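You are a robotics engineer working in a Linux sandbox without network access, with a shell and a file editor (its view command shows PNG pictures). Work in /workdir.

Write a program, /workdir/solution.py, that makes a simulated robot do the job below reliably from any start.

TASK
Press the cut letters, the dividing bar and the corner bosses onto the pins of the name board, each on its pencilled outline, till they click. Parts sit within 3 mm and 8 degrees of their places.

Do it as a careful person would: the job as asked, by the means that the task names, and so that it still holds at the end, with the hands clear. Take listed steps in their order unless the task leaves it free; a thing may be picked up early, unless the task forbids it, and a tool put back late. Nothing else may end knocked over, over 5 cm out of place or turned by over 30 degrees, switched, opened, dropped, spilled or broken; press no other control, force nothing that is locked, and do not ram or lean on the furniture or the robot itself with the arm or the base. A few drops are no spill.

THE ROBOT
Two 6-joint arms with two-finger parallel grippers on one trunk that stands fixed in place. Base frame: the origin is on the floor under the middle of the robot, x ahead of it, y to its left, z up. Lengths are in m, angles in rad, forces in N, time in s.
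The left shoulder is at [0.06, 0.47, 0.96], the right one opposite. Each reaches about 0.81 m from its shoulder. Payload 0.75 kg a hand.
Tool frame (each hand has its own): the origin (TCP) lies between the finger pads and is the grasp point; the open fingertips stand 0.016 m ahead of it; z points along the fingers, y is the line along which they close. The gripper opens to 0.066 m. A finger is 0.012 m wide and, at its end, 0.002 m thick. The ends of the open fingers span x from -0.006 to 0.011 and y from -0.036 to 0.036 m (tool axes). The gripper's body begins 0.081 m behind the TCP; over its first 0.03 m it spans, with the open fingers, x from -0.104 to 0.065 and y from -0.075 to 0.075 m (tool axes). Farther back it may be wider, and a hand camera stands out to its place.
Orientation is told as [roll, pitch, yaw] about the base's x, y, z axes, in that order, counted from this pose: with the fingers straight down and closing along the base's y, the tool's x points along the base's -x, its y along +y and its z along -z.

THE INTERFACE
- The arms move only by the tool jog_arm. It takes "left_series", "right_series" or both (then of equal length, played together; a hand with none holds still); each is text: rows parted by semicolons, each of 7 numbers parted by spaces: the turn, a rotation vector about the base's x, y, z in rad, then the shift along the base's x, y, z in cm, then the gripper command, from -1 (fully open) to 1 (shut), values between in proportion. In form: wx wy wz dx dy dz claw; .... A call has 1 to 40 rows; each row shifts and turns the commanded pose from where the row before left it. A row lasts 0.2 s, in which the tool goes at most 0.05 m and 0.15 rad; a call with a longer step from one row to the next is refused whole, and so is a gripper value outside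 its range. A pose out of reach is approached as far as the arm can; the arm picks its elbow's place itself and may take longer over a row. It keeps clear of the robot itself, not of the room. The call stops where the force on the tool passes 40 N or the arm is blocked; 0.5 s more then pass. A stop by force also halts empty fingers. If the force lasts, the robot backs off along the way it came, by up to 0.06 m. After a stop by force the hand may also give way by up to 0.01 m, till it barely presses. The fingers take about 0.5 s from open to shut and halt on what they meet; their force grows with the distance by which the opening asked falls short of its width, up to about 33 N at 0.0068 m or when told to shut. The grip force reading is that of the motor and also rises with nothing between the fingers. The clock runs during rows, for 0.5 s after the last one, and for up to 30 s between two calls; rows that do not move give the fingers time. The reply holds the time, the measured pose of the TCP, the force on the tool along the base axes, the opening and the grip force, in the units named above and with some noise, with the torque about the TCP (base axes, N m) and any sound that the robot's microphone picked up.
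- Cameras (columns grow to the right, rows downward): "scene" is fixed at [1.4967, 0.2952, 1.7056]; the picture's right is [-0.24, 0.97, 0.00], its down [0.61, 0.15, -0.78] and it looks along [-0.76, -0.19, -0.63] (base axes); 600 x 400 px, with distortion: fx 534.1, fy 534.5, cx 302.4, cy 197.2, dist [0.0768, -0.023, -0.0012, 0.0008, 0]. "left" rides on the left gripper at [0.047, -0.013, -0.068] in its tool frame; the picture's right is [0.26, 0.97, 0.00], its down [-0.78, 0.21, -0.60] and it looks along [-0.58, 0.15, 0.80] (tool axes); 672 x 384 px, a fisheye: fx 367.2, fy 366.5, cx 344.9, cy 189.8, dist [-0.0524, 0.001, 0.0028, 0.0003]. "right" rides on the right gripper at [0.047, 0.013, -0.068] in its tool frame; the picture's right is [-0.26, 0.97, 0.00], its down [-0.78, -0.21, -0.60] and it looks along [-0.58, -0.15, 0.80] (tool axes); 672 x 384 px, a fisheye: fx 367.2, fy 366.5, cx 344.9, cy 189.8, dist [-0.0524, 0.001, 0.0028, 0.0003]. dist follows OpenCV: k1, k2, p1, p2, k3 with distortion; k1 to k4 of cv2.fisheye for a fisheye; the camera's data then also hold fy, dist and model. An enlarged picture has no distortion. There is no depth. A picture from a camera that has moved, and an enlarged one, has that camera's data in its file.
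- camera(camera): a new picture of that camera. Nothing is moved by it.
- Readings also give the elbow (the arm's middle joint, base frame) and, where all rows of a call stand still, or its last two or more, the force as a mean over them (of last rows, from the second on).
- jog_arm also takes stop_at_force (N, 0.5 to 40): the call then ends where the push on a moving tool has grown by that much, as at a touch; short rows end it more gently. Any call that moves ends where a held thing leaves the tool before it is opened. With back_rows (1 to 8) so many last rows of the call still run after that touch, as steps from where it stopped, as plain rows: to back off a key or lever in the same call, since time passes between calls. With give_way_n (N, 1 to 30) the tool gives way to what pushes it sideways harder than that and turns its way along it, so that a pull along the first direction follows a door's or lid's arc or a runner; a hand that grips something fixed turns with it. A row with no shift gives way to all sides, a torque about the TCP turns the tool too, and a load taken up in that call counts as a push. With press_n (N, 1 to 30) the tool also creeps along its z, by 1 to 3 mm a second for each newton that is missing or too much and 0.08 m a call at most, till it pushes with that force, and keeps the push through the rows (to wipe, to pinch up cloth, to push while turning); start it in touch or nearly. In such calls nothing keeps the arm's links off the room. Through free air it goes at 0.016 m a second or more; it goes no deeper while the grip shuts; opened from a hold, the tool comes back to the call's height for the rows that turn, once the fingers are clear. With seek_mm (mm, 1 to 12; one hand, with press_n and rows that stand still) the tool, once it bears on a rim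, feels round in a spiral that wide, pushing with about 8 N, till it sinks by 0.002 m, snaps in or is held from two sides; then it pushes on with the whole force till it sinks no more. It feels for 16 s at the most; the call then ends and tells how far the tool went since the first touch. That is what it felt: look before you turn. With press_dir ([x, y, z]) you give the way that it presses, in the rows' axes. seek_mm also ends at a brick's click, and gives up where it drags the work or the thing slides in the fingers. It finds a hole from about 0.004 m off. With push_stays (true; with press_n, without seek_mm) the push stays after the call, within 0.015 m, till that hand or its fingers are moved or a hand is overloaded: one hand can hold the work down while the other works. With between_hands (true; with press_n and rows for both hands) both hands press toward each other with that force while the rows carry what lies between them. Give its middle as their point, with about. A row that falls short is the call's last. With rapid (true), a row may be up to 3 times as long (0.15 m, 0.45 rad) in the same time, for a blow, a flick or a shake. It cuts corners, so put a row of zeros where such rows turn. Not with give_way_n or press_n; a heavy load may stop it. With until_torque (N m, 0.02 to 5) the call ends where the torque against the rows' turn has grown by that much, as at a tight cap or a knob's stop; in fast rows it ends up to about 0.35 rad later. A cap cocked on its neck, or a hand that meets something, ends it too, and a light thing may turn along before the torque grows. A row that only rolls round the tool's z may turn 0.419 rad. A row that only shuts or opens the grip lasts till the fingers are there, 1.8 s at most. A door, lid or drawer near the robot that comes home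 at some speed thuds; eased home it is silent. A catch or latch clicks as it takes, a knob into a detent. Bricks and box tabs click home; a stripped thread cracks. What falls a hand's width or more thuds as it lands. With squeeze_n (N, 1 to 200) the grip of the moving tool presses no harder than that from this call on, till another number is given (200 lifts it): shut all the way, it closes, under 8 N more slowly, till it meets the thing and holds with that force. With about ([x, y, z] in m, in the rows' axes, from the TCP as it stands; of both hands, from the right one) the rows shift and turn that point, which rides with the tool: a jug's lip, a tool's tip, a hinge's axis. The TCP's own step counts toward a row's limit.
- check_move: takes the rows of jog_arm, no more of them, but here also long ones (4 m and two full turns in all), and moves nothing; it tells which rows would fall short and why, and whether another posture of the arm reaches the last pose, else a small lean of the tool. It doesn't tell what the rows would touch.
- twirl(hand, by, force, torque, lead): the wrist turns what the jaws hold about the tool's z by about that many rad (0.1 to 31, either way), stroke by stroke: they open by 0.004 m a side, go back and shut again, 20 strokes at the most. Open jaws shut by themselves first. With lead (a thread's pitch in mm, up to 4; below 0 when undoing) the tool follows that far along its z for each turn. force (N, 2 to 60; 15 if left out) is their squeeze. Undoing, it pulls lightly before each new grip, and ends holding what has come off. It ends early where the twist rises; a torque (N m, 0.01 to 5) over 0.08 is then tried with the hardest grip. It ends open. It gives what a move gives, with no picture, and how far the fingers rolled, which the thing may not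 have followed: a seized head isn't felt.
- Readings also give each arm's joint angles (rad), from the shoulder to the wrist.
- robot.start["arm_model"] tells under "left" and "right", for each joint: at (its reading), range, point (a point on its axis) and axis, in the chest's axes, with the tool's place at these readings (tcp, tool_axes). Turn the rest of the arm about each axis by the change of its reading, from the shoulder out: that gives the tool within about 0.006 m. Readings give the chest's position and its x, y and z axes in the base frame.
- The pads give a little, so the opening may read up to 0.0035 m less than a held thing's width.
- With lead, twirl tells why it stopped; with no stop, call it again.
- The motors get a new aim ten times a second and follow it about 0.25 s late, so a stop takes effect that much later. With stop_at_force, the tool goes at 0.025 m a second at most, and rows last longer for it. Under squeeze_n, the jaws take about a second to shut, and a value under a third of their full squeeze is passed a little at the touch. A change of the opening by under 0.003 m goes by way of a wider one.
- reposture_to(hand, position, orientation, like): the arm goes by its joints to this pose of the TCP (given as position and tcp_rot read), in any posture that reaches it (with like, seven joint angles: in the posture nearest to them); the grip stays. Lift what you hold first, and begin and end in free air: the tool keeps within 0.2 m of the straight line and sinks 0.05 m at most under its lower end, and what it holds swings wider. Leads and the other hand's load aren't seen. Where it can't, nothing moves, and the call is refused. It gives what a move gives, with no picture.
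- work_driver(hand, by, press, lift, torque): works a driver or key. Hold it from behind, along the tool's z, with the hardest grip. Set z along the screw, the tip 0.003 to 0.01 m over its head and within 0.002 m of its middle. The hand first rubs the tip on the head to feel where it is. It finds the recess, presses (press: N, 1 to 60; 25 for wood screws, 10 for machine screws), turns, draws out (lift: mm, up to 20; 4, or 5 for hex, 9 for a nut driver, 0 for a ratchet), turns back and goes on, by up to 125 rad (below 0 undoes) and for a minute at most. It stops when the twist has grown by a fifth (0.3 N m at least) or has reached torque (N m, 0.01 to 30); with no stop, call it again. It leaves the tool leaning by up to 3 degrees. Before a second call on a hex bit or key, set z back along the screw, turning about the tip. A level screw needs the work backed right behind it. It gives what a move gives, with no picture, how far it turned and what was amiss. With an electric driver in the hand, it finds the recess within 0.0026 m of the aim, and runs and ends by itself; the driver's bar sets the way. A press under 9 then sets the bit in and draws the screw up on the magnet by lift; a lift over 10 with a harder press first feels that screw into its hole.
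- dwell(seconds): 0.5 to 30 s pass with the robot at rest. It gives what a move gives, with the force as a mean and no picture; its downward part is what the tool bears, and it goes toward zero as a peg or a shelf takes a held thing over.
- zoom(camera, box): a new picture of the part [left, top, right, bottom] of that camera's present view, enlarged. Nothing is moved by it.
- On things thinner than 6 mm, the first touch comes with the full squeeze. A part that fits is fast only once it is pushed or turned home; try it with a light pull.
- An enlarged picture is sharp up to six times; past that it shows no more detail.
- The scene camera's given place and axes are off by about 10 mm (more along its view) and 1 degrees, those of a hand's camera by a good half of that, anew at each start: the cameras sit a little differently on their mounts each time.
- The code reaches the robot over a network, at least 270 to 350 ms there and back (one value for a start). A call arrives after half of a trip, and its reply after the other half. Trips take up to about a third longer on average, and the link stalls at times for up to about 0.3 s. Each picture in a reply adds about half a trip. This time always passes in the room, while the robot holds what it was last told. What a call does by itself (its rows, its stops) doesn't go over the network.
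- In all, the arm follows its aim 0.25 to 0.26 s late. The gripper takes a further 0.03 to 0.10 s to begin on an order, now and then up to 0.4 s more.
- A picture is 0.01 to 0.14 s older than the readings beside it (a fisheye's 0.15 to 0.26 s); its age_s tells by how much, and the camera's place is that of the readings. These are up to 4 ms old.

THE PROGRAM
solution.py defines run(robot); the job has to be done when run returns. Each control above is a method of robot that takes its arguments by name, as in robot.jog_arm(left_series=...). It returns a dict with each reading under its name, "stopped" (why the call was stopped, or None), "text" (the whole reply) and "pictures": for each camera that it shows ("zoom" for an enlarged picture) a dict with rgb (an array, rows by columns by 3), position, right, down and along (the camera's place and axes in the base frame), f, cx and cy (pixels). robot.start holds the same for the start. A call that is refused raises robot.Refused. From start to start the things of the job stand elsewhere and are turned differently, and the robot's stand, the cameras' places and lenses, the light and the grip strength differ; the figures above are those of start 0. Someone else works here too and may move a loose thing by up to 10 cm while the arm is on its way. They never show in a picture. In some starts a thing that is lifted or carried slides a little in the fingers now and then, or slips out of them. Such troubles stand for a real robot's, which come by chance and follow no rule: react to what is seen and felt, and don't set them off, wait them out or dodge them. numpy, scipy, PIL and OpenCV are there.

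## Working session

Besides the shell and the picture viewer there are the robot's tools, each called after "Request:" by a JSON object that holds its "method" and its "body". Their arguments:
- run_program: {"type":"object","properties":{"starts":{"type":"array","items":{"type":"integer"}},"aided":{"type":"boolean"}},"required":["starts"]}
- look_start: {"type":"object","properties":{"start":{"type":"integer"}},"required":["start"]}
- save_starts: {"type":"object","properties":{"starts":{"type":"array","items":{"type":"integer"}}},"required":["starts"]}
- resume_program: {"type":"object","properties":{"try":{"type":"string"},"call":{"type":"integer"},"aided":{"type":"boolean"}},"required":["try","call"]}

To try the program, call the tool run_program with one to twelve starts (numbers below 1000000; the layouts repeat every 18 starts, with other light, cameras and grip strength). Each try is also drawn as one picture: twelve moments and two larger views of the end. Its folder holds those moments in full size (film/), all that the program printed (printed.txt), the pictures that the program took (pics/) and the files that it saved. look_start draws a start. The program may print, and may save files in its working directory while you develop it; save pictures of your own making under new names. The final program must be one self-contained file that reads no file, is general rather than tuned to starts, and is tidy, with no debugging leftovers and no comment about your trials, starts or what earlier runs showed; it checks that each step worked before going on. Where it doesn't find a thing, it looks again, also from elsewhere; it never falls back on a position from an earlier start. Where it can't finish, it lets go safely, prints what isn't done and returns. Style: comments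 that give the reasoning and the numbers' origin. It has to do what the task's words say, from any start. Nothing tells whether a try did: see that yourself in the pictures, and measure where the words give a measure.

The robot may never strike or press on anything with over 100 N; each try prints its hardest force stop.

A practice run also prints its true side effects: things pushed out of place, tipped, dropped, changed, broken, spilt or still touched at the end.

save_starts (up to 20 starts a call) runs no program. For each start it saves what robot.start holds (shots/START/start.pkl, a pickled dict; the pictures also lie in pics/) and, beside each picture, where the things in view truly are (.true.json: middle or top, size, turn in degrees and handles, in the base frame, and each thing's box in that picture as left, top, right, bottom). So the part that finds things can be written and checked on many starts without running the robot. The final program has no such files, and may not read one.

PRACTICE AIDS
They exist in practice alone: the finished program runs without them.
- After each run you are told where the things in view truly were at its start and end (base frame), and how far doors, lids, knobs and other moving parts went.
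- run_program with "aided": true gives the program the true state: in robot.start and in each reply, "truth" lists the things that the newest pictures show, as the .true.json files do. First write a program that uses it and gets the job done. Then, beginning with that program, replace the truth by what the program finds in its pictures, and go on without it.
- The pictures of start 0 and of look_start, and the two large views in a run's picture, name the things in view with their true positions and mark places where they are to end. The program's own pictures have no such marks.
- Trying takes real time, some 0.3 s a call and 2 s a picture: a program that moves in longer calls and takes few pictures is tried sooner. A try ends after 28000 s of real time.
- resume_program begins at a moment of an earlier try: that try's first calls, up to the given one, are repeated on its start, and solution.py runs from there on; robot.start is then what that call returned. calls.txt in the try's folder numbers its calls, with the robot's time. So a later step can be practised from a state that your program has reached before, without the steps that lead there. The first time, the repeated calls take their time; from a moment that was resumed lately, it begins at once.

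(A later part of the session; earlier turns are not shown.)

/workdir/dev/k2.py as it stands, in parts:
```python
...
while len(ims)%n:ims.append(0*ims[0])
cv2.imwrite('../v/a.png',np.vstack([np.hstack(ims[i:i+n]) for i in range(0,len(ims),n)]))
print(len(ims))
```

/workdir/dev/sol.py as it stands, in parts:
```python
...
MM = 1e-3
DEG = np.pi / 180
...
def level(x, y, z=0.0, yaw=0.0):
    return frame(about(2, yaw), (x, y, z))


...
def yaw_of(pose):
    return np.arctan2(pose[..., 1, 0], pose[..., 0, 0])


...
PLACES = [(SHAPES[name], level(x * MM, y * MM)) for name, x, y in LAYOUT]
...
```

Request:
{"method": "run_program", "body": {"starts": [120,121,122,123,124,125,126,127,128,129,136,130]}}

```text
start 120: the program ran to its end; ended at 1385 s after 783 calls; force stops 0; side effects: none; picture: runs/044_start120/film.png
truly, at the start (base frame, m): name board middle [0.443, 0.145, 0.75], turned -89.0 degrees; cut letter middle [0.394, -0.358, 0.746], turned 30.0 degrees; cut letter middle [0.556, 0.386, 0.746], turned -25.0 degrees; cut letter middle [0.577, -0.062, 0.746], turned -47.0 degrees; cut letter middle [0.332, -0.183, 0.746], turned 154.0 degrees; cut letter middle [0.416, -0.095, 0.746], turned 120.0 degrees; cut letter middle [0.469, 0.439, 0.746], turned -59.0 degrees; cut letter middle [0.366, 0.461, 0.746], turned 104.0 degrees; cut letter middle [0.434, 0.596, 0.746], turned 165.0 degrees; dividing bar middle [0.399, -0.251, 0.746], turned 1.0 degrees; corner boss middle [0.478, -0.316, 0.748], turned 73.0 degrees; corner boss middle [0.616, 0.002, 0.748], turned 84.0 degrees; corner boss middle [0.476, 0.368, 0.748], turned 150.0 degrees; corner boss middle [0.459, 0.523, 0.748], turned 8.0 degrees; clip jaw middle [0.57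, 0.487, 0.754], turned to -0.0 degrees (shut 0.0, open 40.0); binder clip middle [0.575, 0.485, 0.748], turned 160.0 degrees
truly, at the end (base frame, m): name board middle [0.439, 0.144, 0.75], turned -89.0 degrees; cut letter middle [0.478, 0.225, 0.758], turned -90.0 degrees; cut letter middle [0.486, 0.162, 0.758], turned -89.0 degrees; cut letter middle [0.476, 0.11, 0.758], turned -90.0 degrees; cut letter middle [0.487, 0.058, 0.758], turned -89.0 degrees; cut letter middle [0.391, 0.244, 0.758], turned -89.0 degrees; cut letter middle [0.384, 0.184, 0.758], turned -89.0 degrees; cut letter middle [0.393, 0.105, 0.758], turned -89.0 degrees; cut letter middle [0.383, 0.034, 0.758], turned 90.0 degrees; dividing bar middle [0.439, 0.144, 0.758], turned 91.0 degrees; corner boss middle [0.521, -0.001, 0.761], turned 129.0 degrees; corner boss middle [0.361, -0.003, 0.761], turned 155.0 degrees; corner boss middle [0.358, 0.289, 0.761], turned 130.0 degrees; corner boss middle [0.518, 0.291, 0.761], turned -41.0 degrees
truly, parts that move: clip jaw turns from 0 (shut) to 40 (open) degrees: -0 at the start, -0 to -0 on the way, -0 at the end
All 13 parts are pressed on.

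start 121: the program ran to its end; ended at 1740 s after 974 calls; force stops 0; side effects: none; picture: runs/044_start121/film.png
truly, at the start (base frame, m): name board middle [0.517, 0.097, 0.75], turned -91.0 degrees; cut letter middle [0.516, -0.403, 0.746], turned 164.0 degrees; cut letter middle [0.501, 0.352, 0.746], turned -84.0 degrees; cut letter middle [0.615, -0.202, 0.746], turned 16.0 degrees; cut letter middle [0.456, -0.131, 0.746], turned -5.0 degrees; cut letter middle [0.543, -0.161, 0.746], turned -110.0 degrees; cut letter middle [0.422, 0.422, 0.746], turned 155.0 degrees; cut letter middle [0.653, 0.334, 0.746], turned 18.0 degrees; cut letter middle [0.432, 0.354, 0.746], turned -35.0 degrees; dividing bar middle [0.557, -0.294, 0.746], turned -3.0 degrees; corner boss middle [0.519, -0.254, 0.748], turned -8.0 degrees; corner boss middle [0.456, -0.197, 0.748], turned -32.0 degrees; corner boss middle [0.485, 0.424, 0.748], turned 112.0 degrees; corner boss middle [0.563, 0.325, 0.748], turned 81.0 degrees; clip jaw middle [0.67, 0.437, 0.754], turned to -0.0 degrees (shut 0.0, open 40.0); binder clip middle [0.675, 0.435, 0.748], turned 160.0 degrees
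truly, at the end (base frame, m): name board middle [0.507, 0.11, 0.75], turned -90.0 degrees; cut letter middle [0.547, 0.191, 0.758], turned -91.0 degrees; cut letter middle [0.554, 0.127, 0.758], turned -90.0 degrees; cut letter middle [0.45, 0.001, 0.758], turned 90.0 degrees; cut letter middle [0.554, 0.024, 0.758], turned -90.0 degrees; cut letter middle [0.46, 0.211, 0.758], turned -90.0 degrees; cut letter middle [0.453, 0.151, 0.758], turned -90.0 degrees; cut letter middle [0.46, 0.072, 0.758], turned -90.0 degrees; cut letter middle [0.544, 0.075, 0.758], turned 90.0 degrees; dividing bar middle [0.507, 0.11, 0.758], turned -90.0 degrees; corner boss middle [0.587, -0.036, 0.761], turned -12.0 degrees; corner boss middle [0.427, -0.036, 0.761], turned -44.0 degrees; corner boss middle [0.427, 0.256, 0.761], turned 86.0 degrees; corner boss middle [0.587, 0.256, 0.761], turned 91.0 degrees
truly, parts that move: clip jaw turns from 0 (shut) to 40 (open) degrees: -0 at the start, -0 to -0 on the way, -0 at the end
All 13 parts are pressed on.

start 122: the program ran to its end; ended at 1391 s after 869 calls; force stops 0; side effects: none; picture: runs/044_start122/film.png
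truly, at the start (base frame, m): name board middle [0.466, 0.134, 0.75], turned -90.0 degrees; cut letter middle [0.406, -0.142, 0.746], turned -3.0 degrees; cut letter middle [0.401, 0.518, 0.746], turned -147.0 degrees; cut letter middle [0.438, -0.349, 0.746], turned -50.0 degrees; cut letter middle [0.408, -0.078, 0.746], turned -81.0 degrees; cut letter middle [0.537, -0.098, 0.746], turned -92.0 degrees; cut letter middle [0.489, 0.599, 0.746], turned 82.0 degrees; cut letter middle [0.657, 0.383, 0.746], turned -180.0 degrees; cut letter middle [0.653, 0.303, 0.748], turned -66.0 degrees; dividing bar middle [0.464, -0.243, 0.746], turned -2.0 degrees; corner boss middle [0.436, -0.193, 0.748], turned -42.0 degrees; corner boss middle [0.641, -0.311, 0.748], turned -33.0 degrees; corner boss middle [0.548, 0.445, 0.748], turned 157.0 degrees; corner boss middle [0.503, 0.457, 0.748], turned 96.0 degrees
truly, at the end (base frame, m): name board middle [0.462, 0.135, 0.75], turned -89.0 degrees; cut letter middle [0.5, 0.217, 0.758], turned -89.0 degrees; cut letter middle [0.509, 0.153, 0.758], turned -89.0 degrees; cut letter middle [0.406, 0.025, 0.758], turned 89.0 degrees; cut letter middle [0.51, 0.05, 0.758], turned -90.0 degrees; cut letter middle [0.413, 0.235, 0.758], turned -90.0 degrees; cut letter middle [0.407, 0.175, 0.758], turned -89.0 degrees; cut letter middle [0.416, 0.096, 0.758], turned -89.0 degrees; cut letter middle [0.499, 0.101, 0.758], turned -89.0 degrees; dividing bar middle [0.462, 0.135, 0.758], turned -89.0 degrees; corner boss middle [0.384, -0.012, 0.761], turned 5.0 degrees; corner boss middle [0.544, -0.01, 0.761], turned -3.0 degrees; corner boss middle [0.54, 0.282, 0.761], turned 128.0 degrees; corner boss middle [0.38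, 0.28, 0.761], turned 69.0 degrees
truly, parts that move: clip jaw turns from 0 (shut) to 40 (open) degrees: -0 at the start, -0 to -0 on the way, -0 at the end
All 13 parts are pressed on.

start 123: the program ran to its end; ended at 1736 s after 1000 calls; force stops 0; side effects: none; picture: runs/044_start123/film.png
truly, at the start (base frame, m): name board middle [0.583, 0.083, 0.75], turned -94.0 degrees; cut letter middle [0.554, -0.243, 0.746], turned -76.0 degrees; cut letter middle [0.739, 0.345, 0.746], turned 174.0 degrees; cut letter middle [0.636, -0.211, 0.746], turned 55.0 degrees; cut letter middle [0.474, -0.152, 0.746], turned -82.0 degrees; cut letter middle [0.669, -0.137, 0.746], turned -94.0 degrees; cut letter middle [0.54, 0.416, 0.746], turned -68.0 degrees; cut letter middle [0.625, 0.361, 0.746], turned 94.0 degrees; cut letter middle [0.486, 0.34, 0.746], turned -75.0 degrees; dividing bar middle [0.618, -0.319, 0.746], turned -2.0 degrees; corner boss middle [0.461, -0.291, 0.748], turned 95.0 degrees; corner boss middle [0.621, -0.279, 0.748], turned -49.0 degrees; corner boss middle [0.597, 0.437, 0.748], turned -162.0 degrees; corner boss middle [0.465, 0.448, 0.748], turned 112.0 degrees
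truly, at the end (base frame, m): name board middle [0.553, 0.068, 0.75], turned -93.0 degrees; cut letter middle [0.597, 0.146, 0.758], turned -94.0 degrees; cut letter middle [0.601, 0.082, 0.758], turned -94.0 degrees; cut letter middle [0.588, 0.031, 0.758], turned 88.0 degrees; cut letter middle [0.595, -0.021, 0.758], turned -93.0 degrees; cut letter middle [0.512, 0.171, 0.758], turned -93.0 degrees; cut letter middle [0.501, 0.112, 0.758], turned -93.0 degrees; cut letter middle [0.504, 0.032, 0.758], turned -93.0 degrees; cut letter middle [0.49, -0.038, 0.758], turned -94.0 degrees; dividing bar middle [0.553, 0.068, 0.758], turned -93.0 degrees; corner boss middle [0.465, -0.074, 0.761], turned 91.0 degrees; corner boss middle [0.625, -0.083, 0.761], turned -41.0 degrees; corner boss middle [0.641, 0.209, 0.761], turned 169.0 degrees; corner boss middle [0.482, 0.218, 0.761], turned 108.0 degrees
truly, parts that move: clip jaw turns from 0 (shut) to 40 (open) degrees: -0 at the start, -0 to -0 on the way, -0 at the end
Trying again: the left camera shows no na where it was.
All 13 parts are pressed on.

start 124: the program ran to its end; ended at 1596 s after 873 calls; force stops 0; side effects: none; picture: runs/044_start124/film.png
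truly, at the start (base frame, m): name board middle [0.52, 0.137, 0.75], turned -85.0 degrees; cut letter middle [0.481, -0.34, 0.746], turned 36.0 degrees; cut letter middle [0.455, 0.614, 0.746], turned 147.0 degrees; cut letter middle [0.504, -0.251, 0.746], turned -8.0 degrees; cut letter middle [0.419, -0.083, 0.746], turned -85.0 degrees; cut letter middle [0.536, -0.091, 0.746], turned -138.0 degrees; cut letter middle [0.401, 0.356, 0.746], turned -77.0 degrees; cut letter middle [0.588, 0.376, 0.746], turned 21.0 degrees; cut letter middle [0.39, 0.489, 0.746], turned -122.0 degrees; dividing bar middle [0.37, -0.222, 0.746], turned -113.0 degrees; corner boss middle [0.363, 0.01, 0.748], turned -12.0 degrees; corner boss middle [0.362, -0.09, 0.748], turned 24.0 degrees; corner boss middle [0.498, 0.482, 0.748], turned -150.0 degrees; corner boss middle [0.504, 0.348, 0.748], turned 48.0 degrees
truly, at the end (base frame, m): name board middle [0.496, 0.13, 0.75], turned -86.0 degrees; cut letter middle [0.529, 0.214, 0.758], turned -86.0 degrees; cut letter middle [0.541, 0.151, 0.758], turned -86.0 degrees; cut letter middle [0.446, 0.017, 0.758], turned 94.0 degrees; cut letter middle [0.549, 0.048, 0.758], turned -86.0 degrees; cut letter middle [0.441, 0.227, 0.758], turned -86.0 degrees; cut letter middle [0.438, 0.167, 0.758], turned -86.0 degrees; cut letter middle [0.452, 0.088, 0.758], turned -86.0 degrees; cut letter middle [0.535, 0.098, 0.758], turned 95.0 degrees; dividing bar middle [0.496, 0.13, 0.758], turned -86.0 degrees; corner boss middle [0.586, -0.01, 0.761], turned -6.0 degrees; corner boss middle [0.426, -0.021, 0.761], turned 44.0 degrees; corner boss middle [0.406, 0.27, 0.761], turned 180.0 degrees; corner boss middle [0.565,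 0.281, 0.761], turned 68.0 degrees
truly, parts that move: clip jaw turns from 0 (shut) to 40 (open) degrees: -0 at the start, -0 to -0 on the way, -0 at the end
Trying again: the left camera shows no ya where it was.
All 13 parts are pressed on.

start 125: the program ran to its end; ended at 1362 s after 843 calls; force stops 0; side effects: none; picture: runs/044_start125/film.png
truly, at the start (base frame, m): name board middle [0.465, 0.184, 0.75], turned -93.0 degrees; cut letter middle [0.455, -0.115, 0.746], turned -96.0 degrees; cut letter middle [0.484, 0.491, 0.746], turned -116.0 degrees; cut letter middle [0.366, -0.078, 0.746], turned -106.0 degrees; cut letter middle [0.451, -0.038, 0.746], turned -98.0 degrees; cut letter middle [0.625, 0.046, 0.746], turned -106.0 degrees; cut letter middle [0.379, 0.559, 0.746], turned 140.0 degrees; cut letter middle [0.475, 0.606, 0.746], turned -49.0 degrees; cut letter middle [0.37, 0.489, 0.746], turned -55.0 degrees; dividing bar middle [0.496, -0.26, 0.746], turned 174.0 degrees; corner boss middle [0.532, -0.011, 0.748], turned 164.0 degrees; corner boss middle [0.591, -0.16, 0.748], turned 105.0 degrees; corner boss middle [0.498, 0.382, 0.748], turned -165.0 degrees; corner boss middle [0.466, 0.423, 0.748], turned -84.0 degrees; set square middle [0.643, 0.376, 0.741], turned 102.0 degrees; clip jaw middle [0.62, 0.537, 0.754], turned to -0.0 degrees (shut 0.0, open 40.0)
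truly, at the end (base frame, m): name board middle [0.462, 0.183, 0.75], turned -92.0 degrees; cut letter middle [0.503, 0.263, 0.758], turned -92.0 degrees; cut letter middle [0.509, 0.199, 0.758], turned -92.0 degrees; cut letter middle [0.498, 0.147, 0.758], turned -92.0 degrees; cut letter middle [0.507, 0.096, 0.758], turned -92.0 degrees; cut letter middle [0.417, 0.285, 0.758], turned -91.0 degrees; cut letter middle [0.408, 0.225, 0.758], turned -92.0 degrees; cut letter middle [0.414, 0.146, 0.758], turned -92.0 degrees; cut letter middle [0.402, 0.075, 0.758], turned -92.0 degrees; dividing bar middle [0.462, 0.183, 0.758], turned -92.0 degrees; corner boss middle [0.538, 0.035, 0.761], turned 172.0 degrees; corner boss middle [0.378, 0.039, 0.761], turned 134.0 degrees; corner boss middle [0.546, 0.326, 0.761], turned 173.0 degrees; corner boss middle [0.386, 0.331, 0.761], turned -100.0 degrees
truly, parts that move: clip jaw turns from 0 (shut) to 40 (open) degrees: -0 at the start, -0 to -0 on the way, -0 at the end
Trying again: the fingers did not get down beside the la.
All 13 parts are pressed on.

start 126: the program ran to its end; ended at 1616 s after 1009 calls; force stops 0; side effects: none; picture: runs/044_start126/film.png
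truly, at the start (base frame, m): name board middle [0.557, 0.036, 0.75], turned -90.0 degrees; cut letter middle [0.716, -0.356, 0.746], turned 5.0 degrees; cut letter middle [0.532, 0.263, 0.746], turned -163.0 degrees; cut letter middle [0.725, -0.198, 0.746], turned -67.0 degrees; cut letter middle [0.612, -0.195, 0.746], turned -147.0 degrees; cut letter middle [0.622, -0.328, 0.746], turned -179.0 degrees; cut letter middle [0.623, 0.477, 0.746], turned -13.0 degrees; cut letter middle [0.612, 0.268, 0.746], turned -93.0 degrees; cut letter middle [0.564, 0.374, 0.746], turned -154.0 degrees; dividing bar middle [0.477, -0.326, 0.746], turned 81.0 degrees; corner boss middle [0.5, -0.157, 0.748], turned 83.0 degrees; corner boss middle [0.564, -0.336, 0.748], turned -151.0 degrees; corner boss middle [0.647, 0.398, 0.748], turned -154.0 degrees; corner boss middle [0.682, 0.17, 0.748], turned -7.0 degrees; clip jaw middle [0.72, 0.387, 0.754], turned to -0.0 degrees (shut 0.0, open 40.0); binder clip middle [0.726, 0.385, 0.748], turned 160.0 degrees
truly, at the end (base frame, m): name board middle [0.524, 0.052, 0.75], turned -89.0 degrees; cut letter middle [0.562, 0.134, 0.758], turned -89.0 degrees; cut letter middle [0.571, 0.071, 0.758], turned -89.0 degrees; cut letter middle [0.561, 0.019, 0.758], turned -87.0 degrees; cut letter middle [0.573, -0.033, 0.758], turned -89.0 degrees; cut letter middle [0.475, 0.152, 0.758], turned -89.0 degrees; cut letter middle [0.469, 0.092, 0.758], turned -89.0 degrees; cut letter middle [0.478, 0.013, 0.758], turned -89.0 degrees; cut letter middle [0.469, -0.058, 0.758], turned 91.0 degrees; dividing bar middle [0.524, 0.052, 0.758], turned 91.0 degrees; corner boss middle [0.607, -0.092, 0.761], turned 75.0 degrees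; corner boss middle [0.447, -0.095, 0.761], turned -116.0 degrees; corner boss middle [0.441, 0.197, 0.761], turned -167.0 degrees; corner boss middle [0.601, 0.2, 0.761], turned 14.0 degrees
truly, parts that move: clip jaw turns from 0 (shut) to 40 (open) degrees: -0 at the start, -0 to -0 on the way, -0 at the end
Trying again: the o was hard to pinch and has been drawn closer.
All 13 parts are pressed on.

start 127: the program ran to its end; ended at 1539 s after 911 calls; force stops 0; side effects: none; picture: runs/044_start127/film.png
truly, at the start (base frame, m): name board middle [0.564, 0.143, 0.75], turned -89.0 degrees; cut letter middle [0.554, -0.292, 0.746], turned -121.0 degrees; cut letter middle [0.423, 0.479, 0.746], turned -84.0 degrees; cut letter middle [0.464, -0.268, 0.746], turned 107.0 degrees; cut letter middle [0.53, -0.084, 0.746], turned -94.0 degrees; cut letter middle [0.624, -0.086, 0.746], turned 116.0 degrees; cut letter middle [0.51, 0.53, 0.746], turned 179.0 degrees; cut letter middle [0.656, 0.37, 0.746], turned 83.0 degrees; cut letter middle [0.503, 0.347, 0.746], turned 155.0 degrees; dividing bar middle [0.517, -0.193, 0.746], turned -11.0 degrees; corner boss middle [0.43, -0.124, 0.748], turned 133.0 degrees; corner boss middle [0.425, 0.007, 0.748], turned -59.0 degrees; corner boss middle [0.595, 0.458, 0.748], turned 73.0 degrees; corner boss middle [0.442, 0.553, 0.748], turned -22.0 degrees; clip jaw middle [0.67, 0.487, 0.754], turned to -0.0 degrees (shut 0.0, open 40.0)
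truly, at the end (base frame, m): name board middle [0.538, 0.127, 0.75], turned -88.0 degrees; cut letter middle [0.575, 0.21, 0.758], turned -88.0 degrees; cut letter middle [0.585, 0.146, 0.758], turned -88.0 degrees; cut letter middle [0.576, 0.094, 0.758], turned -88.0 degrees; cut letter middle [0.588, 0.043, 0.758], turned -88.0 degrees; cut letter middle [0.487, 0.226, 0.758], turned -88.0 degrees; cut letter middle [0.482, 0.166, 0.758], turned -88.0 degrees; cut letter middle [0.493, 0.087, 0.758], turned -88.0 degrees; cut letter middle [0.485, 0.016, 0.758], turned -88.0 degrees; dividing bar middle [0.538, 0.127, 0.758], turned -88.0 degrees; corner boss middle [0.464, -0.022, 0.761], turned 151.0 degrees; corner boss middle [0.624, -0.016, 0.761], turned -40.0 degrees; corner boss middle [0.613, 0.276, 0.761], turned 70.0 degrees; corner boss middle [0.453, 0.27, 0.761], turned -50.0 degrees
truly, parts that move: clip jaw turns from 0 (shut) to 40 (open) degrees: -0 at the start, -0 to -0 on the way, -0 at the end
All 13 parts are pressed on.

start 128: the program ran to its end; ended at 1367 s after 861 calls; force stops 0; side effects: none; picture: runs/044_start128/film.png
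truly, at the start (base frame, m): name board middle [0.515, 0.134, 0.75], turned -87.0 degrees; cut letter middle [0.619, -0.085, 0.746], turned -131.0 degrees; cut letter middle [0.398, 0.495, 0.746], turned 167.0 degrees; cut letter middle [0.481, -0.119, 0.746], turned 117.0 degrees; cut letter middle [0.49, -0.318, 0.746], turned -82.0 degrees; cut letter middle [0.384, -0.294, 0.746], turned -121.0 degrees; cut letter middle [0.608, 0.388, 0.746], turned 121.0 degrees; cut letter middle [0.428, 0.366, 0.746], turned -96.0 degrees; cut letter middle [0.544, 0.501, 0.746], turned 122.0 degrees; dividing bar middle [0.465, -0.235, 0.746], turned 0.0 degrees; corner boss middle [0.459, -0.061, 0.748], turned 118.0 degrees; corner boss middle [0.374, -0.081, 0.748], turned -177.0 degrees; corner boss middle [0.37, 0.364, 0.748], turned -172.0 degrees; corner boss middle [0.543, 0.394, 0.748], turned -126.0 degrees
truly, at the end (base frame, m): name board middle [0.492, 0.122, 0.75], turned -84.0 degrees; cut letter middle [0.522, 0.207, 0.758], turned -84.0 degrees; cut letter middle [0.536, 0.145, 0.758], turned -84.0 degrees; cut letter middle [0.447, 0.007, 0.758], turned 96.0 degrees; cut letter middle [0.548, 0.042, 0.758], turned -84.0 degrees; cut letter middle [0.433, 0.217, 0.758], turned -84.0 degrees; cut letter middle [0.433, 0.157, 0.758], turned -84.0 degrees; cut letter middle [0.449, 0.079, 0.758], turned -84.0 degrees; cut letter middle [0.532, 0.092, 0.758], turned 97.0 degrees; dividing bar middle [0.492, 0.122, 0.758], turned -84.0 degrees; corner boss middle [0.587, -0.014, 0.761], turned 94.0 degrees; corner boss middle [0.428, -0.032, 0.761], turned 159.0 degrees; corner boss middle [0.396, 0.259, 0.761], turned 174.0 degrees; corner boss middle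 [0.555, 0.276, 0.761], turned -150.0 degrees
truly, parts that move: clip jaw turns from 0 (shut) to 40 (open) degrees: -0 at the start, -0 to -0 on the way, -0 at the end
All 13 parts are pressed on.

start 129: the program ran to its end; ended at 1491 s after 905 calls; force stops 0; side effects: none; picture: runs/044_start129/film.png
truly, at the start (base frame, m): name board middle [0.424, 0.184, 0.75], turned -93.0 degrees; cut letter middle [0.321, -0.117, 0.746], turned 8.0 degrees; cut letter middle [0.501, 0.459, 0.746], turned 80.0 degrees; cut letter middle [0.431, -0.129, 0.746], turned 20.0 degrees; cut letter middle [0.337, -0.269, 0.746], turned -108.0 degrees; cut letter middle [0.431, -0.032, 0.746], turned -159.0 degrees; cut letter middle [0.337, 0.417, 0.746], turned -26.0 degrees; cut letter middle [0.429, 0.542, 0.746], turned 3.0 degrees; cut letter middle [0.332, 0.544, 0.746], turned 45.0 degrees; dividing bar middle [0.402, -0.183, 0.746], turned 0.0 degrees; corner boss middle [0.319, -0.019, 0.748], turned 8.0 degrees; corner boss middle [0.532, -0.263, 0.748], turned -162.0 degrees; corner boss middle [0.401, 0.418, 0.748], turned 115.0 degrees; corner boss middle [0.497, 0.382, 0.748], turned -149.0 degrees; clip jaw middle [0.57, 0.537, 0.754], turned to -0.0 degrees (shut 0.0, open 40.0); binder clip middle [0.575, 0.535, 0.748], turned 160.0 degrees
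truly, at the end (base frame, m): name board middle [0.422, 0.19, 0.75], turned -92.0 degrees; cut letter middle [0.464, 0.269, 0.758], turned -92.0 degrees; cut letter middle [0.47, 0.205, 0.758], turned -92.0 degrees; cut letter middle [0.458, 0.154, 0.758], turned -93.0 degrees; cut letter middle [0.466, 0.102, 0.758], turned -92.0 degrees; cut letter middle [0.379, 0.292, 0.758], turned -92.0 degrees; cut letter middle [0.369, 0.233, 0.758], turned -92.0 degrees; cut letter middle [0.374, 0.153, 0.758], turned -92.0 degrees; cut letter middle [0.361, 0.082, 0.758], turned -93.0 degrees; dividing bar middle [0.422, 0.19, 0.758], turned 88.0 degrees; corner boss middle [0.337, 0.047, 0.761], turned 20.0 degrees; corner boss middle [0.497, 0.041, 0.761], turned -148.0 degrees; corner boss middle [0.508, 0.333, 0.761], turned 128.0 degrees; corner boss middle [0.348, 0.338, 0.761], turned -165.0 degrees
truly, parts that move: clip jaw turns from 0 (shut) to 40 (open) degrees: -0 at the start, -0 to -0 on the way, -0 at the end
Trying again: the left arm stopped: it fell short.
All 13 parts are pressed on.

start 136: the program ran to its end; ended at 1396 s after 876 calls; force stops 0; side effects: none; picture: runs/044_start136/film.png
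truly, at the start (base frame, m): name board middle [0.451, 0.17, 0.75], turned -93.0 degrees; cut letter middle [0.54, -0.31, 0.746], turned 149.0 degrees; cut letter middle [0.525, 0.56, 0.746], turned -177.0 degrees; cut letter middle [0.47, -0.13, 0.746], turned 79.0 degrees; cut letter middle [0.486, -0.055, 0.746], turned -83.0 degrees; cut letter middle [0.629, 0.035, 0.746], turned 115.0 degrees; cut letter middle [0.624, 0.329, 0.747], turned -142.0 degrees; cut letter middle [0.585, 0.404, 0.746], turned 2.0 degrees; cut letter middle [0.408, 0.427, 0.746], turned -11.0 degrees; dividing bar middle [0.47, -0.239, 0.746], turned -3.0 degrees; corner boss middle [0.569, -0.101, 0.748], turned 59.0 degrees; corner boss middle [0.394, -0.042, 0.748], turned 106.0 degrees; corner boss middle [0.384, 0.512, 0.748], turned -74.0 degrees; corner boss middle [0.458, 0.467, 0.748], turned -114.0 degrees; clip jaw middle [0.62, 0.487, 0.754], turned to -0.0 degrees (shut 0.0, open 40.0); binder clip middle [0.625, 0.485, 0.748], turned 160.0 degrees
truly, at the end (base frame, m): name board middle [0.448, 0.173, 0.75], turned -93.0 degrees; cut letter middle [0.492, 0.252, 0.758], turned -93.0 degrees; cut letter middle [0.496, 0.188, 0.758], turned -93.0 degrees; cut letter middle [0.384, 0.067, 0.758], turned 88.0 degrees; cut letter middle [0.49, 0.085, 0.758], turned -94.0 degrees; cut letter middle [0.407, 0.277, 0.758], turned -93.0 degrees; cut letter middle [0.396, 0.217, 0.758], turned -93.0 degrees; cut letter middle [0.399, 0.137, 0.758], turned -93.0 degrees; cut letter middle [0.483, 0.136, 0.758], turned 86.0 degrees; dividing bar middle [0.448, 0.173, 0.758], turned 87.0 degrees; corner boss middle [0.519, 0.023, 0.761], turned 77.0 degrees; corner boss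 middle [0.36, 0.032, 0.761], turned 118.0 degrees; corner boss middle [0.536, 0.314, 0.761], turned -143.0 degrees; corner boss middle [0.377, 0.323, 0.761], turned -142.0 degrees
truly, parts that move: clip jaw turns from 0 (shut) to 40 (open) degrees: -0 at the start, -0 to -0 on the way, -0 at the end
Trying again: the left arm stopped: stopped in row 10 (left hand): the held thing left the tool; the commanded pose is now the measured one.
Trying again: the left arm stopped: stopped in row 7 (left hand): the held thing left the tool; the commanded pose is now the measured one.
All 13 parts are pressed on.

start 130: the program ran to its end; ended at 1767 s after 1059 calls; force stops 0; side effects: none; picture: runs/044_start130/film.png
truly, at the start (base frame, m): name board middle [0.577, 0.097, 0.75], turned -94.0 degrees; cut letter middle [0.607, -0.245, 0.746], turned -113.0 degrees; cut letter middle [0.609, 0.46, 0.746], turned -153.0 degrees; cut letter middle [0.64, -0.139, 0.746], turned -167.0 degrees; cut letter middle [0.48, -0.144, 0.746], turned 61.0 degrees; cut letter middle [0.691, -0.328, 0.746], turned 80.0 degrees; cut letter middle [0.695, 0.336, 0.746], turned 97.0 degrees; cut letter middle [0.609, 0.348, 0.746], turned -78.0 degrees; cut letter middle [0.533, 0.316, 0.746], turned -108.0 degrees; dividing bar middle [0.477, -0.349, 0.746], turned 83.0 degrees; corner boss middle [0.617, -0.316, 0.748], turned 51.0 degrees; corner boss middle [0.548, -0.178, 0.748], turned -97.0 degrees; corner boss middle [0.485, 0.393, 0.748], turned 87.0 degrees; corner boss middle [0.467, 0.355, 0.748], turned -99.0 degrees; clip jaw middle [0.72, 0.437, 0.754], turned to -0.0 degrees (shut 0.0, open 40.0); set square middle [0.743, 0.276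, 0.741], turned 102.0 degrees
truly, at the end (base frame, m): name board middle [0.547, 0.077, 0.75], turned -94.0 degrees; cut letter middle [0.592, 0.156, 0.758], turned -95.0 degrees; cut letter middle [0.595, 0.091, 0.758], turned -94.0 degrees; cut letter middle [0.482, -0.028, 0.758], turned -94.0 degrees; cut letter middle [0.588, -0.012, 0.758], turned -94.0 degrees; cut letter middle [0.507, 0.181, 0.758], turned -94.0 degrees; cut letter middle [0.495, 0.122, 0.758], turned -94.0 degrees; cut letter middle [0.498, 0.042, 0.758], turned -94.0 degrees; cut letter middle [0.581, 0.04, 0.758], turned -93.0 degrees; dividing bar middle [0.547, 0.077, 0.758], turned 86.0 degrees; corner boss middle [0.617, -0.074, 0.761], turned 58.0 degrees; corner boss middle [0.457, -0.063, 0.761], turned -82.0 degrees; corner boss middle [0.637, 0.217, 0.761], turned 58.0 degrees; corner boss middle [0.478, 0.229, 0.761], turned -98.0 degrees
truly, parts that move: clip jaw turns from 0 (shut) to 40 (open) degrees: -0 at the start, -0 to -0 on the way, -0 at the end
Trying again: the right camera shows no board where it was.
All 13 parts are pressed on.
```

```bash
cd /workdir; ls runs/044_start136 runs/044_start136/film; cmp solution.py dev/solution_044.py && echo same; grep -l "truly\|at the end" -r runs/044_start136 --include=*.txt --include=*.json | head -3; cat dev/k3.py | head -30; grep -n -i "thud\|heard" runs/044_start*/calls.txt | head -5; head -3 runs/044_start136/calls.txt | cut -c1-200
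```

```text
runs/044_start136:
calls.txt
film
film.png
pics
printed.txt
solution.py

runs/044_start136/film:
00_0s.png
01_63s.png
02_115s.png
03_205s.png
04_288s.png
05_356s.png
06_500s.png
07_604s.png
08_804s.png
09_1101s.png
10_1221s.png
11_1396s.png
same
import json,glob,os,re
from sol import *
def data(f):
    d=json.load(open(f[:-4]+'.json'));d['rgb']=cv2.imread(f)[...,::-1].copy();return d
def truth(s):
    t=json.load(open('../shots/%d/pics/000_scene.true.json'%(s%18)))
    t=t if isinstance(t,list) else t.get('things',t)
    b=[x for x in t if 'board' in str(x.get('name',x))][0];return b['centre'][:2]
done=set();E=[]
for d in sorted(glob.glob('../runs/0[23]*_start*'),reverse=True):
    s=int(d.split('start')[1])
    sc=sorted(glob.glob(d+'/pics/0??_scene.png'))
    if s in done or len(sc)<2 or int(os.path.basename(sc[1])[:3])>12:continue
    done.add(s);R=d+'/pics/';x,y=truth(s)
    plain=data(sc[1]);cam=camera_pose(plain)
    ov,_=straighten(plain,plain['f'],*field_of(plain));g=board_guesses(ov,cam)[:2]
    tiles=[];k=int(os.path.basename(sc[1])[:3])+1
    while os.path.exists(R+'%03d_zoom.png'%k):tiles.append(data(R+'%03d_zoom.png'%k));k+=1
    spots=np.vstack([carry(q,BOARD_EDGES[::20,:3]*1.1) for q in g])
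    rays=carry(inverse(cam),spots);rays=np.clip(rays[:,:2]/rays[:,2:],*field_of(plain))
    pic=stitch(plain,tiles,rays.min(0)-.01,rays.max(0)+.01)
    seen=find_board(pic,cam,g)
    if seen is None:print(s,'none');continue
    b=cam@seen
    c2=frame(turned(np.cross(b[:3,2],UP))@cam[:3,:3],cam[:3,3]);b2=c2@seen
    E.append(np.r_[b[:3,3]-(x,y,.752),b2[:3,3]-(x,y,.752)]/MM)
E=np.array(E);print(len(E),'rms',np.sqrt((E**2).mean(0)).round(1),'max',np.abs(E).max(0).round(0))
print('xy norm max',np.linalg.norm(E[:,:2],axis=1).max(),np.linalg.norm(E[:,3:5],axis=1).max())
1 0.9 s reposture_to
2 4.5 s jog_arm
3 5.5 s reposture_to
```

View /workdir/runs/044_start136/film.png

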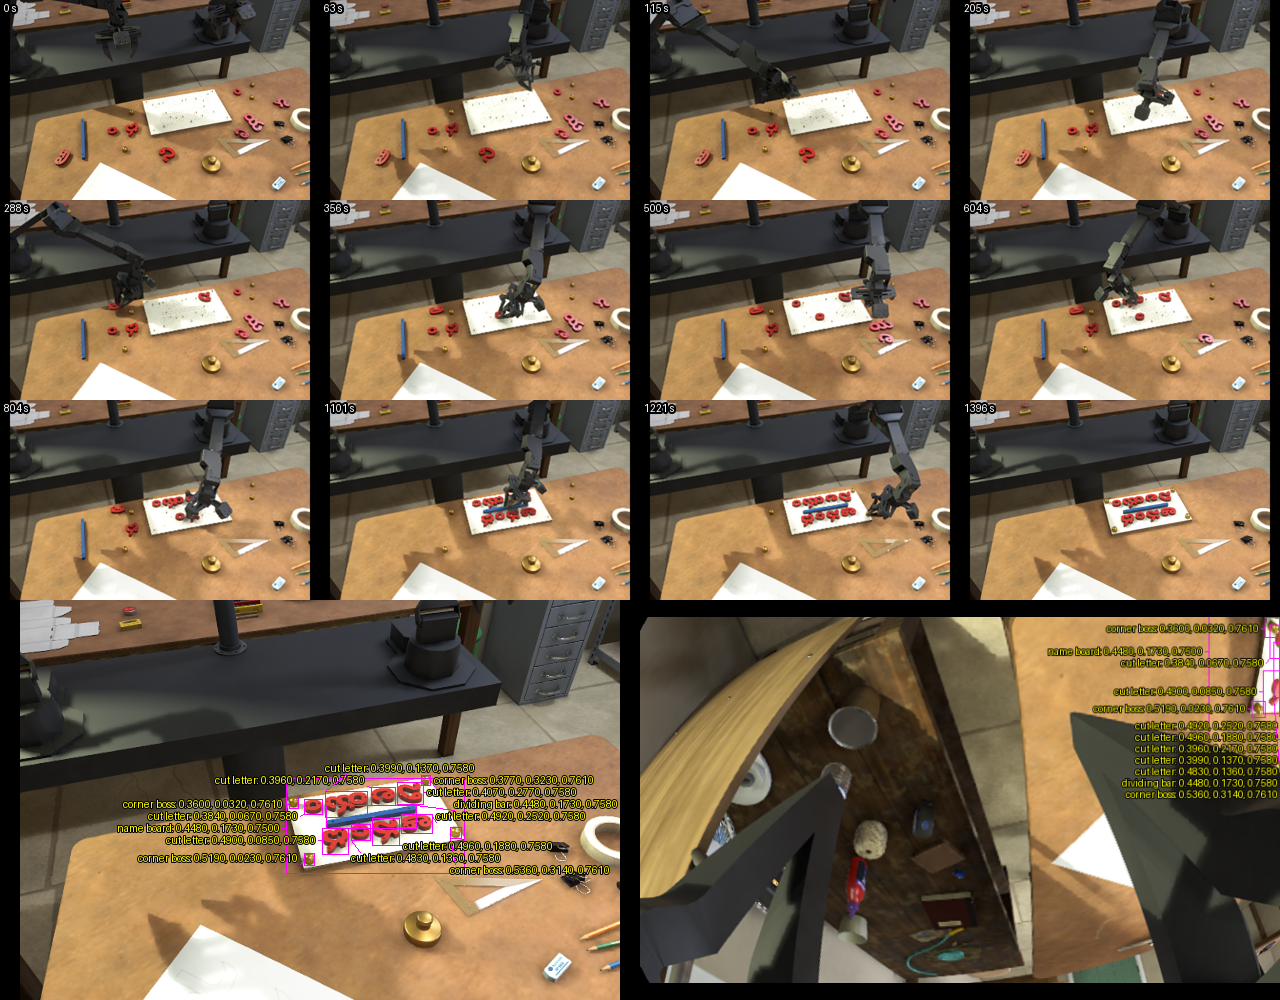

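```bash
cd /workdir/dev; cat > m44.py <<'E'
from sol import *
D={
120:((443,145),"439 144 -89;478 225 -90;486 162 -89;476 110 -90;487 58 -89;391 244 -89;384 184 -89;393 105 -89;383 34 90;439 144 91;521 -1 0;361 -3 0;358 289 0;518 291 0"),
121:((517,97),"507 110 -90;547 191 -91;554 127 -90;450 1 90;554 24 -90;460 211 -90;453 151 -90;460 72 -90;544 75 90;507 110 -90;587 -36 0;427 -36 0;427 256 0;587 256 0"),
122:((466,134),"462 135 -89;500 217 -89;509 153 -89;406 25 89;510 50 -90;413 235 -90;407 175 -89;416 96 -89;499 101 -89;462 135 -89;384 -12 0;544 -10 0;540 282 0;380 280 0"),
123:((583,83),"553 68 -93;597 146 -94;601 82 -94;588 31 88;595 -21 -93;512 171 -93;501 112 -93;504 32 -93;490 -38 -94;553 68 -93;465 -74 0;625 -83 0;641 209 0;482 218 0"),
124:((520,137),"496 130 -86;529 214 -86;541 151 -86;446 17 94;549 48 -86;441 227 -86;438 167 -86;452 88 -86;535 98 95;496 130 -86;586 -10 0;426 -21 0;406 270 0;565 281 0"),
125:((465,184),"462 183 -92;503 263 -92;509 199 -92;498 147 -92;507 96 -92;417 285 -91;408 225 -92;414 146 -92;402 75 -92;462 183 -92;538 35 0;378 39 0;546 326 0;386 331 0"),
126:((557,36),"524 52 -89;562 134 -89;571 71 -89;561 19 -87;573 -33 -89;475 152 -89;469 92 -89;478 13 -89;469 -58 91;524 52 91;607 -92 0;447 -95 0;441 197 0;601 200 0"),
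127:((564,143),"538 127 -88;575 210 -88;585 146 -88;576 94 -88;588 43 -88;487 226 -88;482 166 -88;493 87 -88;485 16 -88;538 127 -88;464 -22 0;624 -16 0;613 276 0;453 270 0"),
128:((515,134),"492 122 -84;522 207 -84;536 145 -84;447 7 96;548 42 -84;433 217 -84;433 157 -84;449 79 -84;532 92 97;492 122 -84;587 -14 0;428 -32 0;396 259 0;555 276 0"),
129:((424,184),"422 190 -92;464 269 -92;470 205 -92;458 154 -93;466 102 -92;379 292 -92;369 233 -92;374 153 -92;361 82 -93;422 190 88;337 47 0;497 41 0;508 333 0;348 338 0"),
136:((451,170),"448 173 -93;492 252 -93;496 188 -93;384 67 88;490 85 -94;407 277 -93;396 217 -93;399 137 -93;483 136 86;448 173 87;519 23 0;360 32 0;536 314 0;377 323 0"),
130:((577,97),"547 77 -94;592 156 -95;595 91 -94;482 -28 -94;588 -12 -94;507 181 -94;495 122 -94;498 42 -94;581 40 -93;547 77 86;617 -74 0;457 -63 0;637 217 0;478 229 0")}
names='aa na o da ni la ya o bar boss boss boss boss'.split()
for s,(b0,t) in D.items():
    R=np.array([list(map(float,r.split())) for r in t.split(';')]);b=R[0]
    # the board's yaw is printed in whole degrees: refine it by the bosses
    best=None
    for yaw in b[2]+np.arange(-.5,.51,.05):
        B=level(b[0]*MM,b[1]*MM,0,yaw*DEG);e=[];a=[];used=[]
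        for n,r in zip(names,R[1:]):
            d,i=min((np.linalg.norm((B@h)[:2,3]/MM-r[:2]),i) for i,(sh,h) in enumerate(PLACES) if sh.name==n);e.append(d);used.append(i)
            if n!='boss':
                m=180 if n in('o','bar') else 360;a.append(abs((r[2]-yaw-yaw_of(PLACES[i][1])/DEG+m/2)%m-m/2))
        if best is None or sum(e[-4:])<best[0]:best=(sum(e[-4:]),max(e),max(a),len(set(used)))
    print(s,'worst %.1f mm %.1f deg, %d places; board moved %.0f mm'%(*best[1:],np.linalg.norm(b[:2]-b0)))
import glob
ims=[]
for s in D:
    im=cv2.imread(sorted(glob.glob('../runs/044_start%d/film/*.png'%s))[-1]);im=cv2.resize(im,(600,400));cv2.putText(im,str(s),(5,25),0,.8,(0,255,0),2);ims.append(im)
cv2.imwrite('../v/a.png',np.vstack([np.hstack(ims[i:i+3]) for i in range(0,12,3)]))
E
python3 m44.py; grep -n -v "jog_arm$\|zoom$\|camera$\|reposture_to$\|dwell$" ../runs/044_start129/calls.txt ../runs/044_start136/calls.txt ../runs/044_start125/calls.txt | cut -c1-200 | head
```

```text
120 worst 1.3 mm 0.7 deg, 13 places; board moved 4 mm
121 worst 1.0 mm 1.0 deg, 13 places; board moved 16 mm
122 worst 0.6 mm 1.8 deg, 13 places; board moved 4 mm
123 worst 1.1 mm 1.2 deg, 13 places; board moved 34 mm
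124 worst 0.8 mm 1.0 deg, 13 places; board moved 25 mm
125 worst 0.8 mm 0.6 deg, 13 places; board moved 3 mm
126 worst 0.8 mm 1.8 deg, 13 places; board moved 37 mm
127 worst 1.0 mm 0.2 deg, 13 places; board moved 31 mm
128 worst 1.0 mm 0.7 deg, 13 places; board moved 26 mm
129 worst 1.1 mm 1.0 deg, 13 places; board moved 6 mm
136 worst 0.7 mm 1.3 deg, 13 places; board moved 4 mm
130 worst 1.0 mm 1.0 deg, 13 places; board moved 36 mm
```

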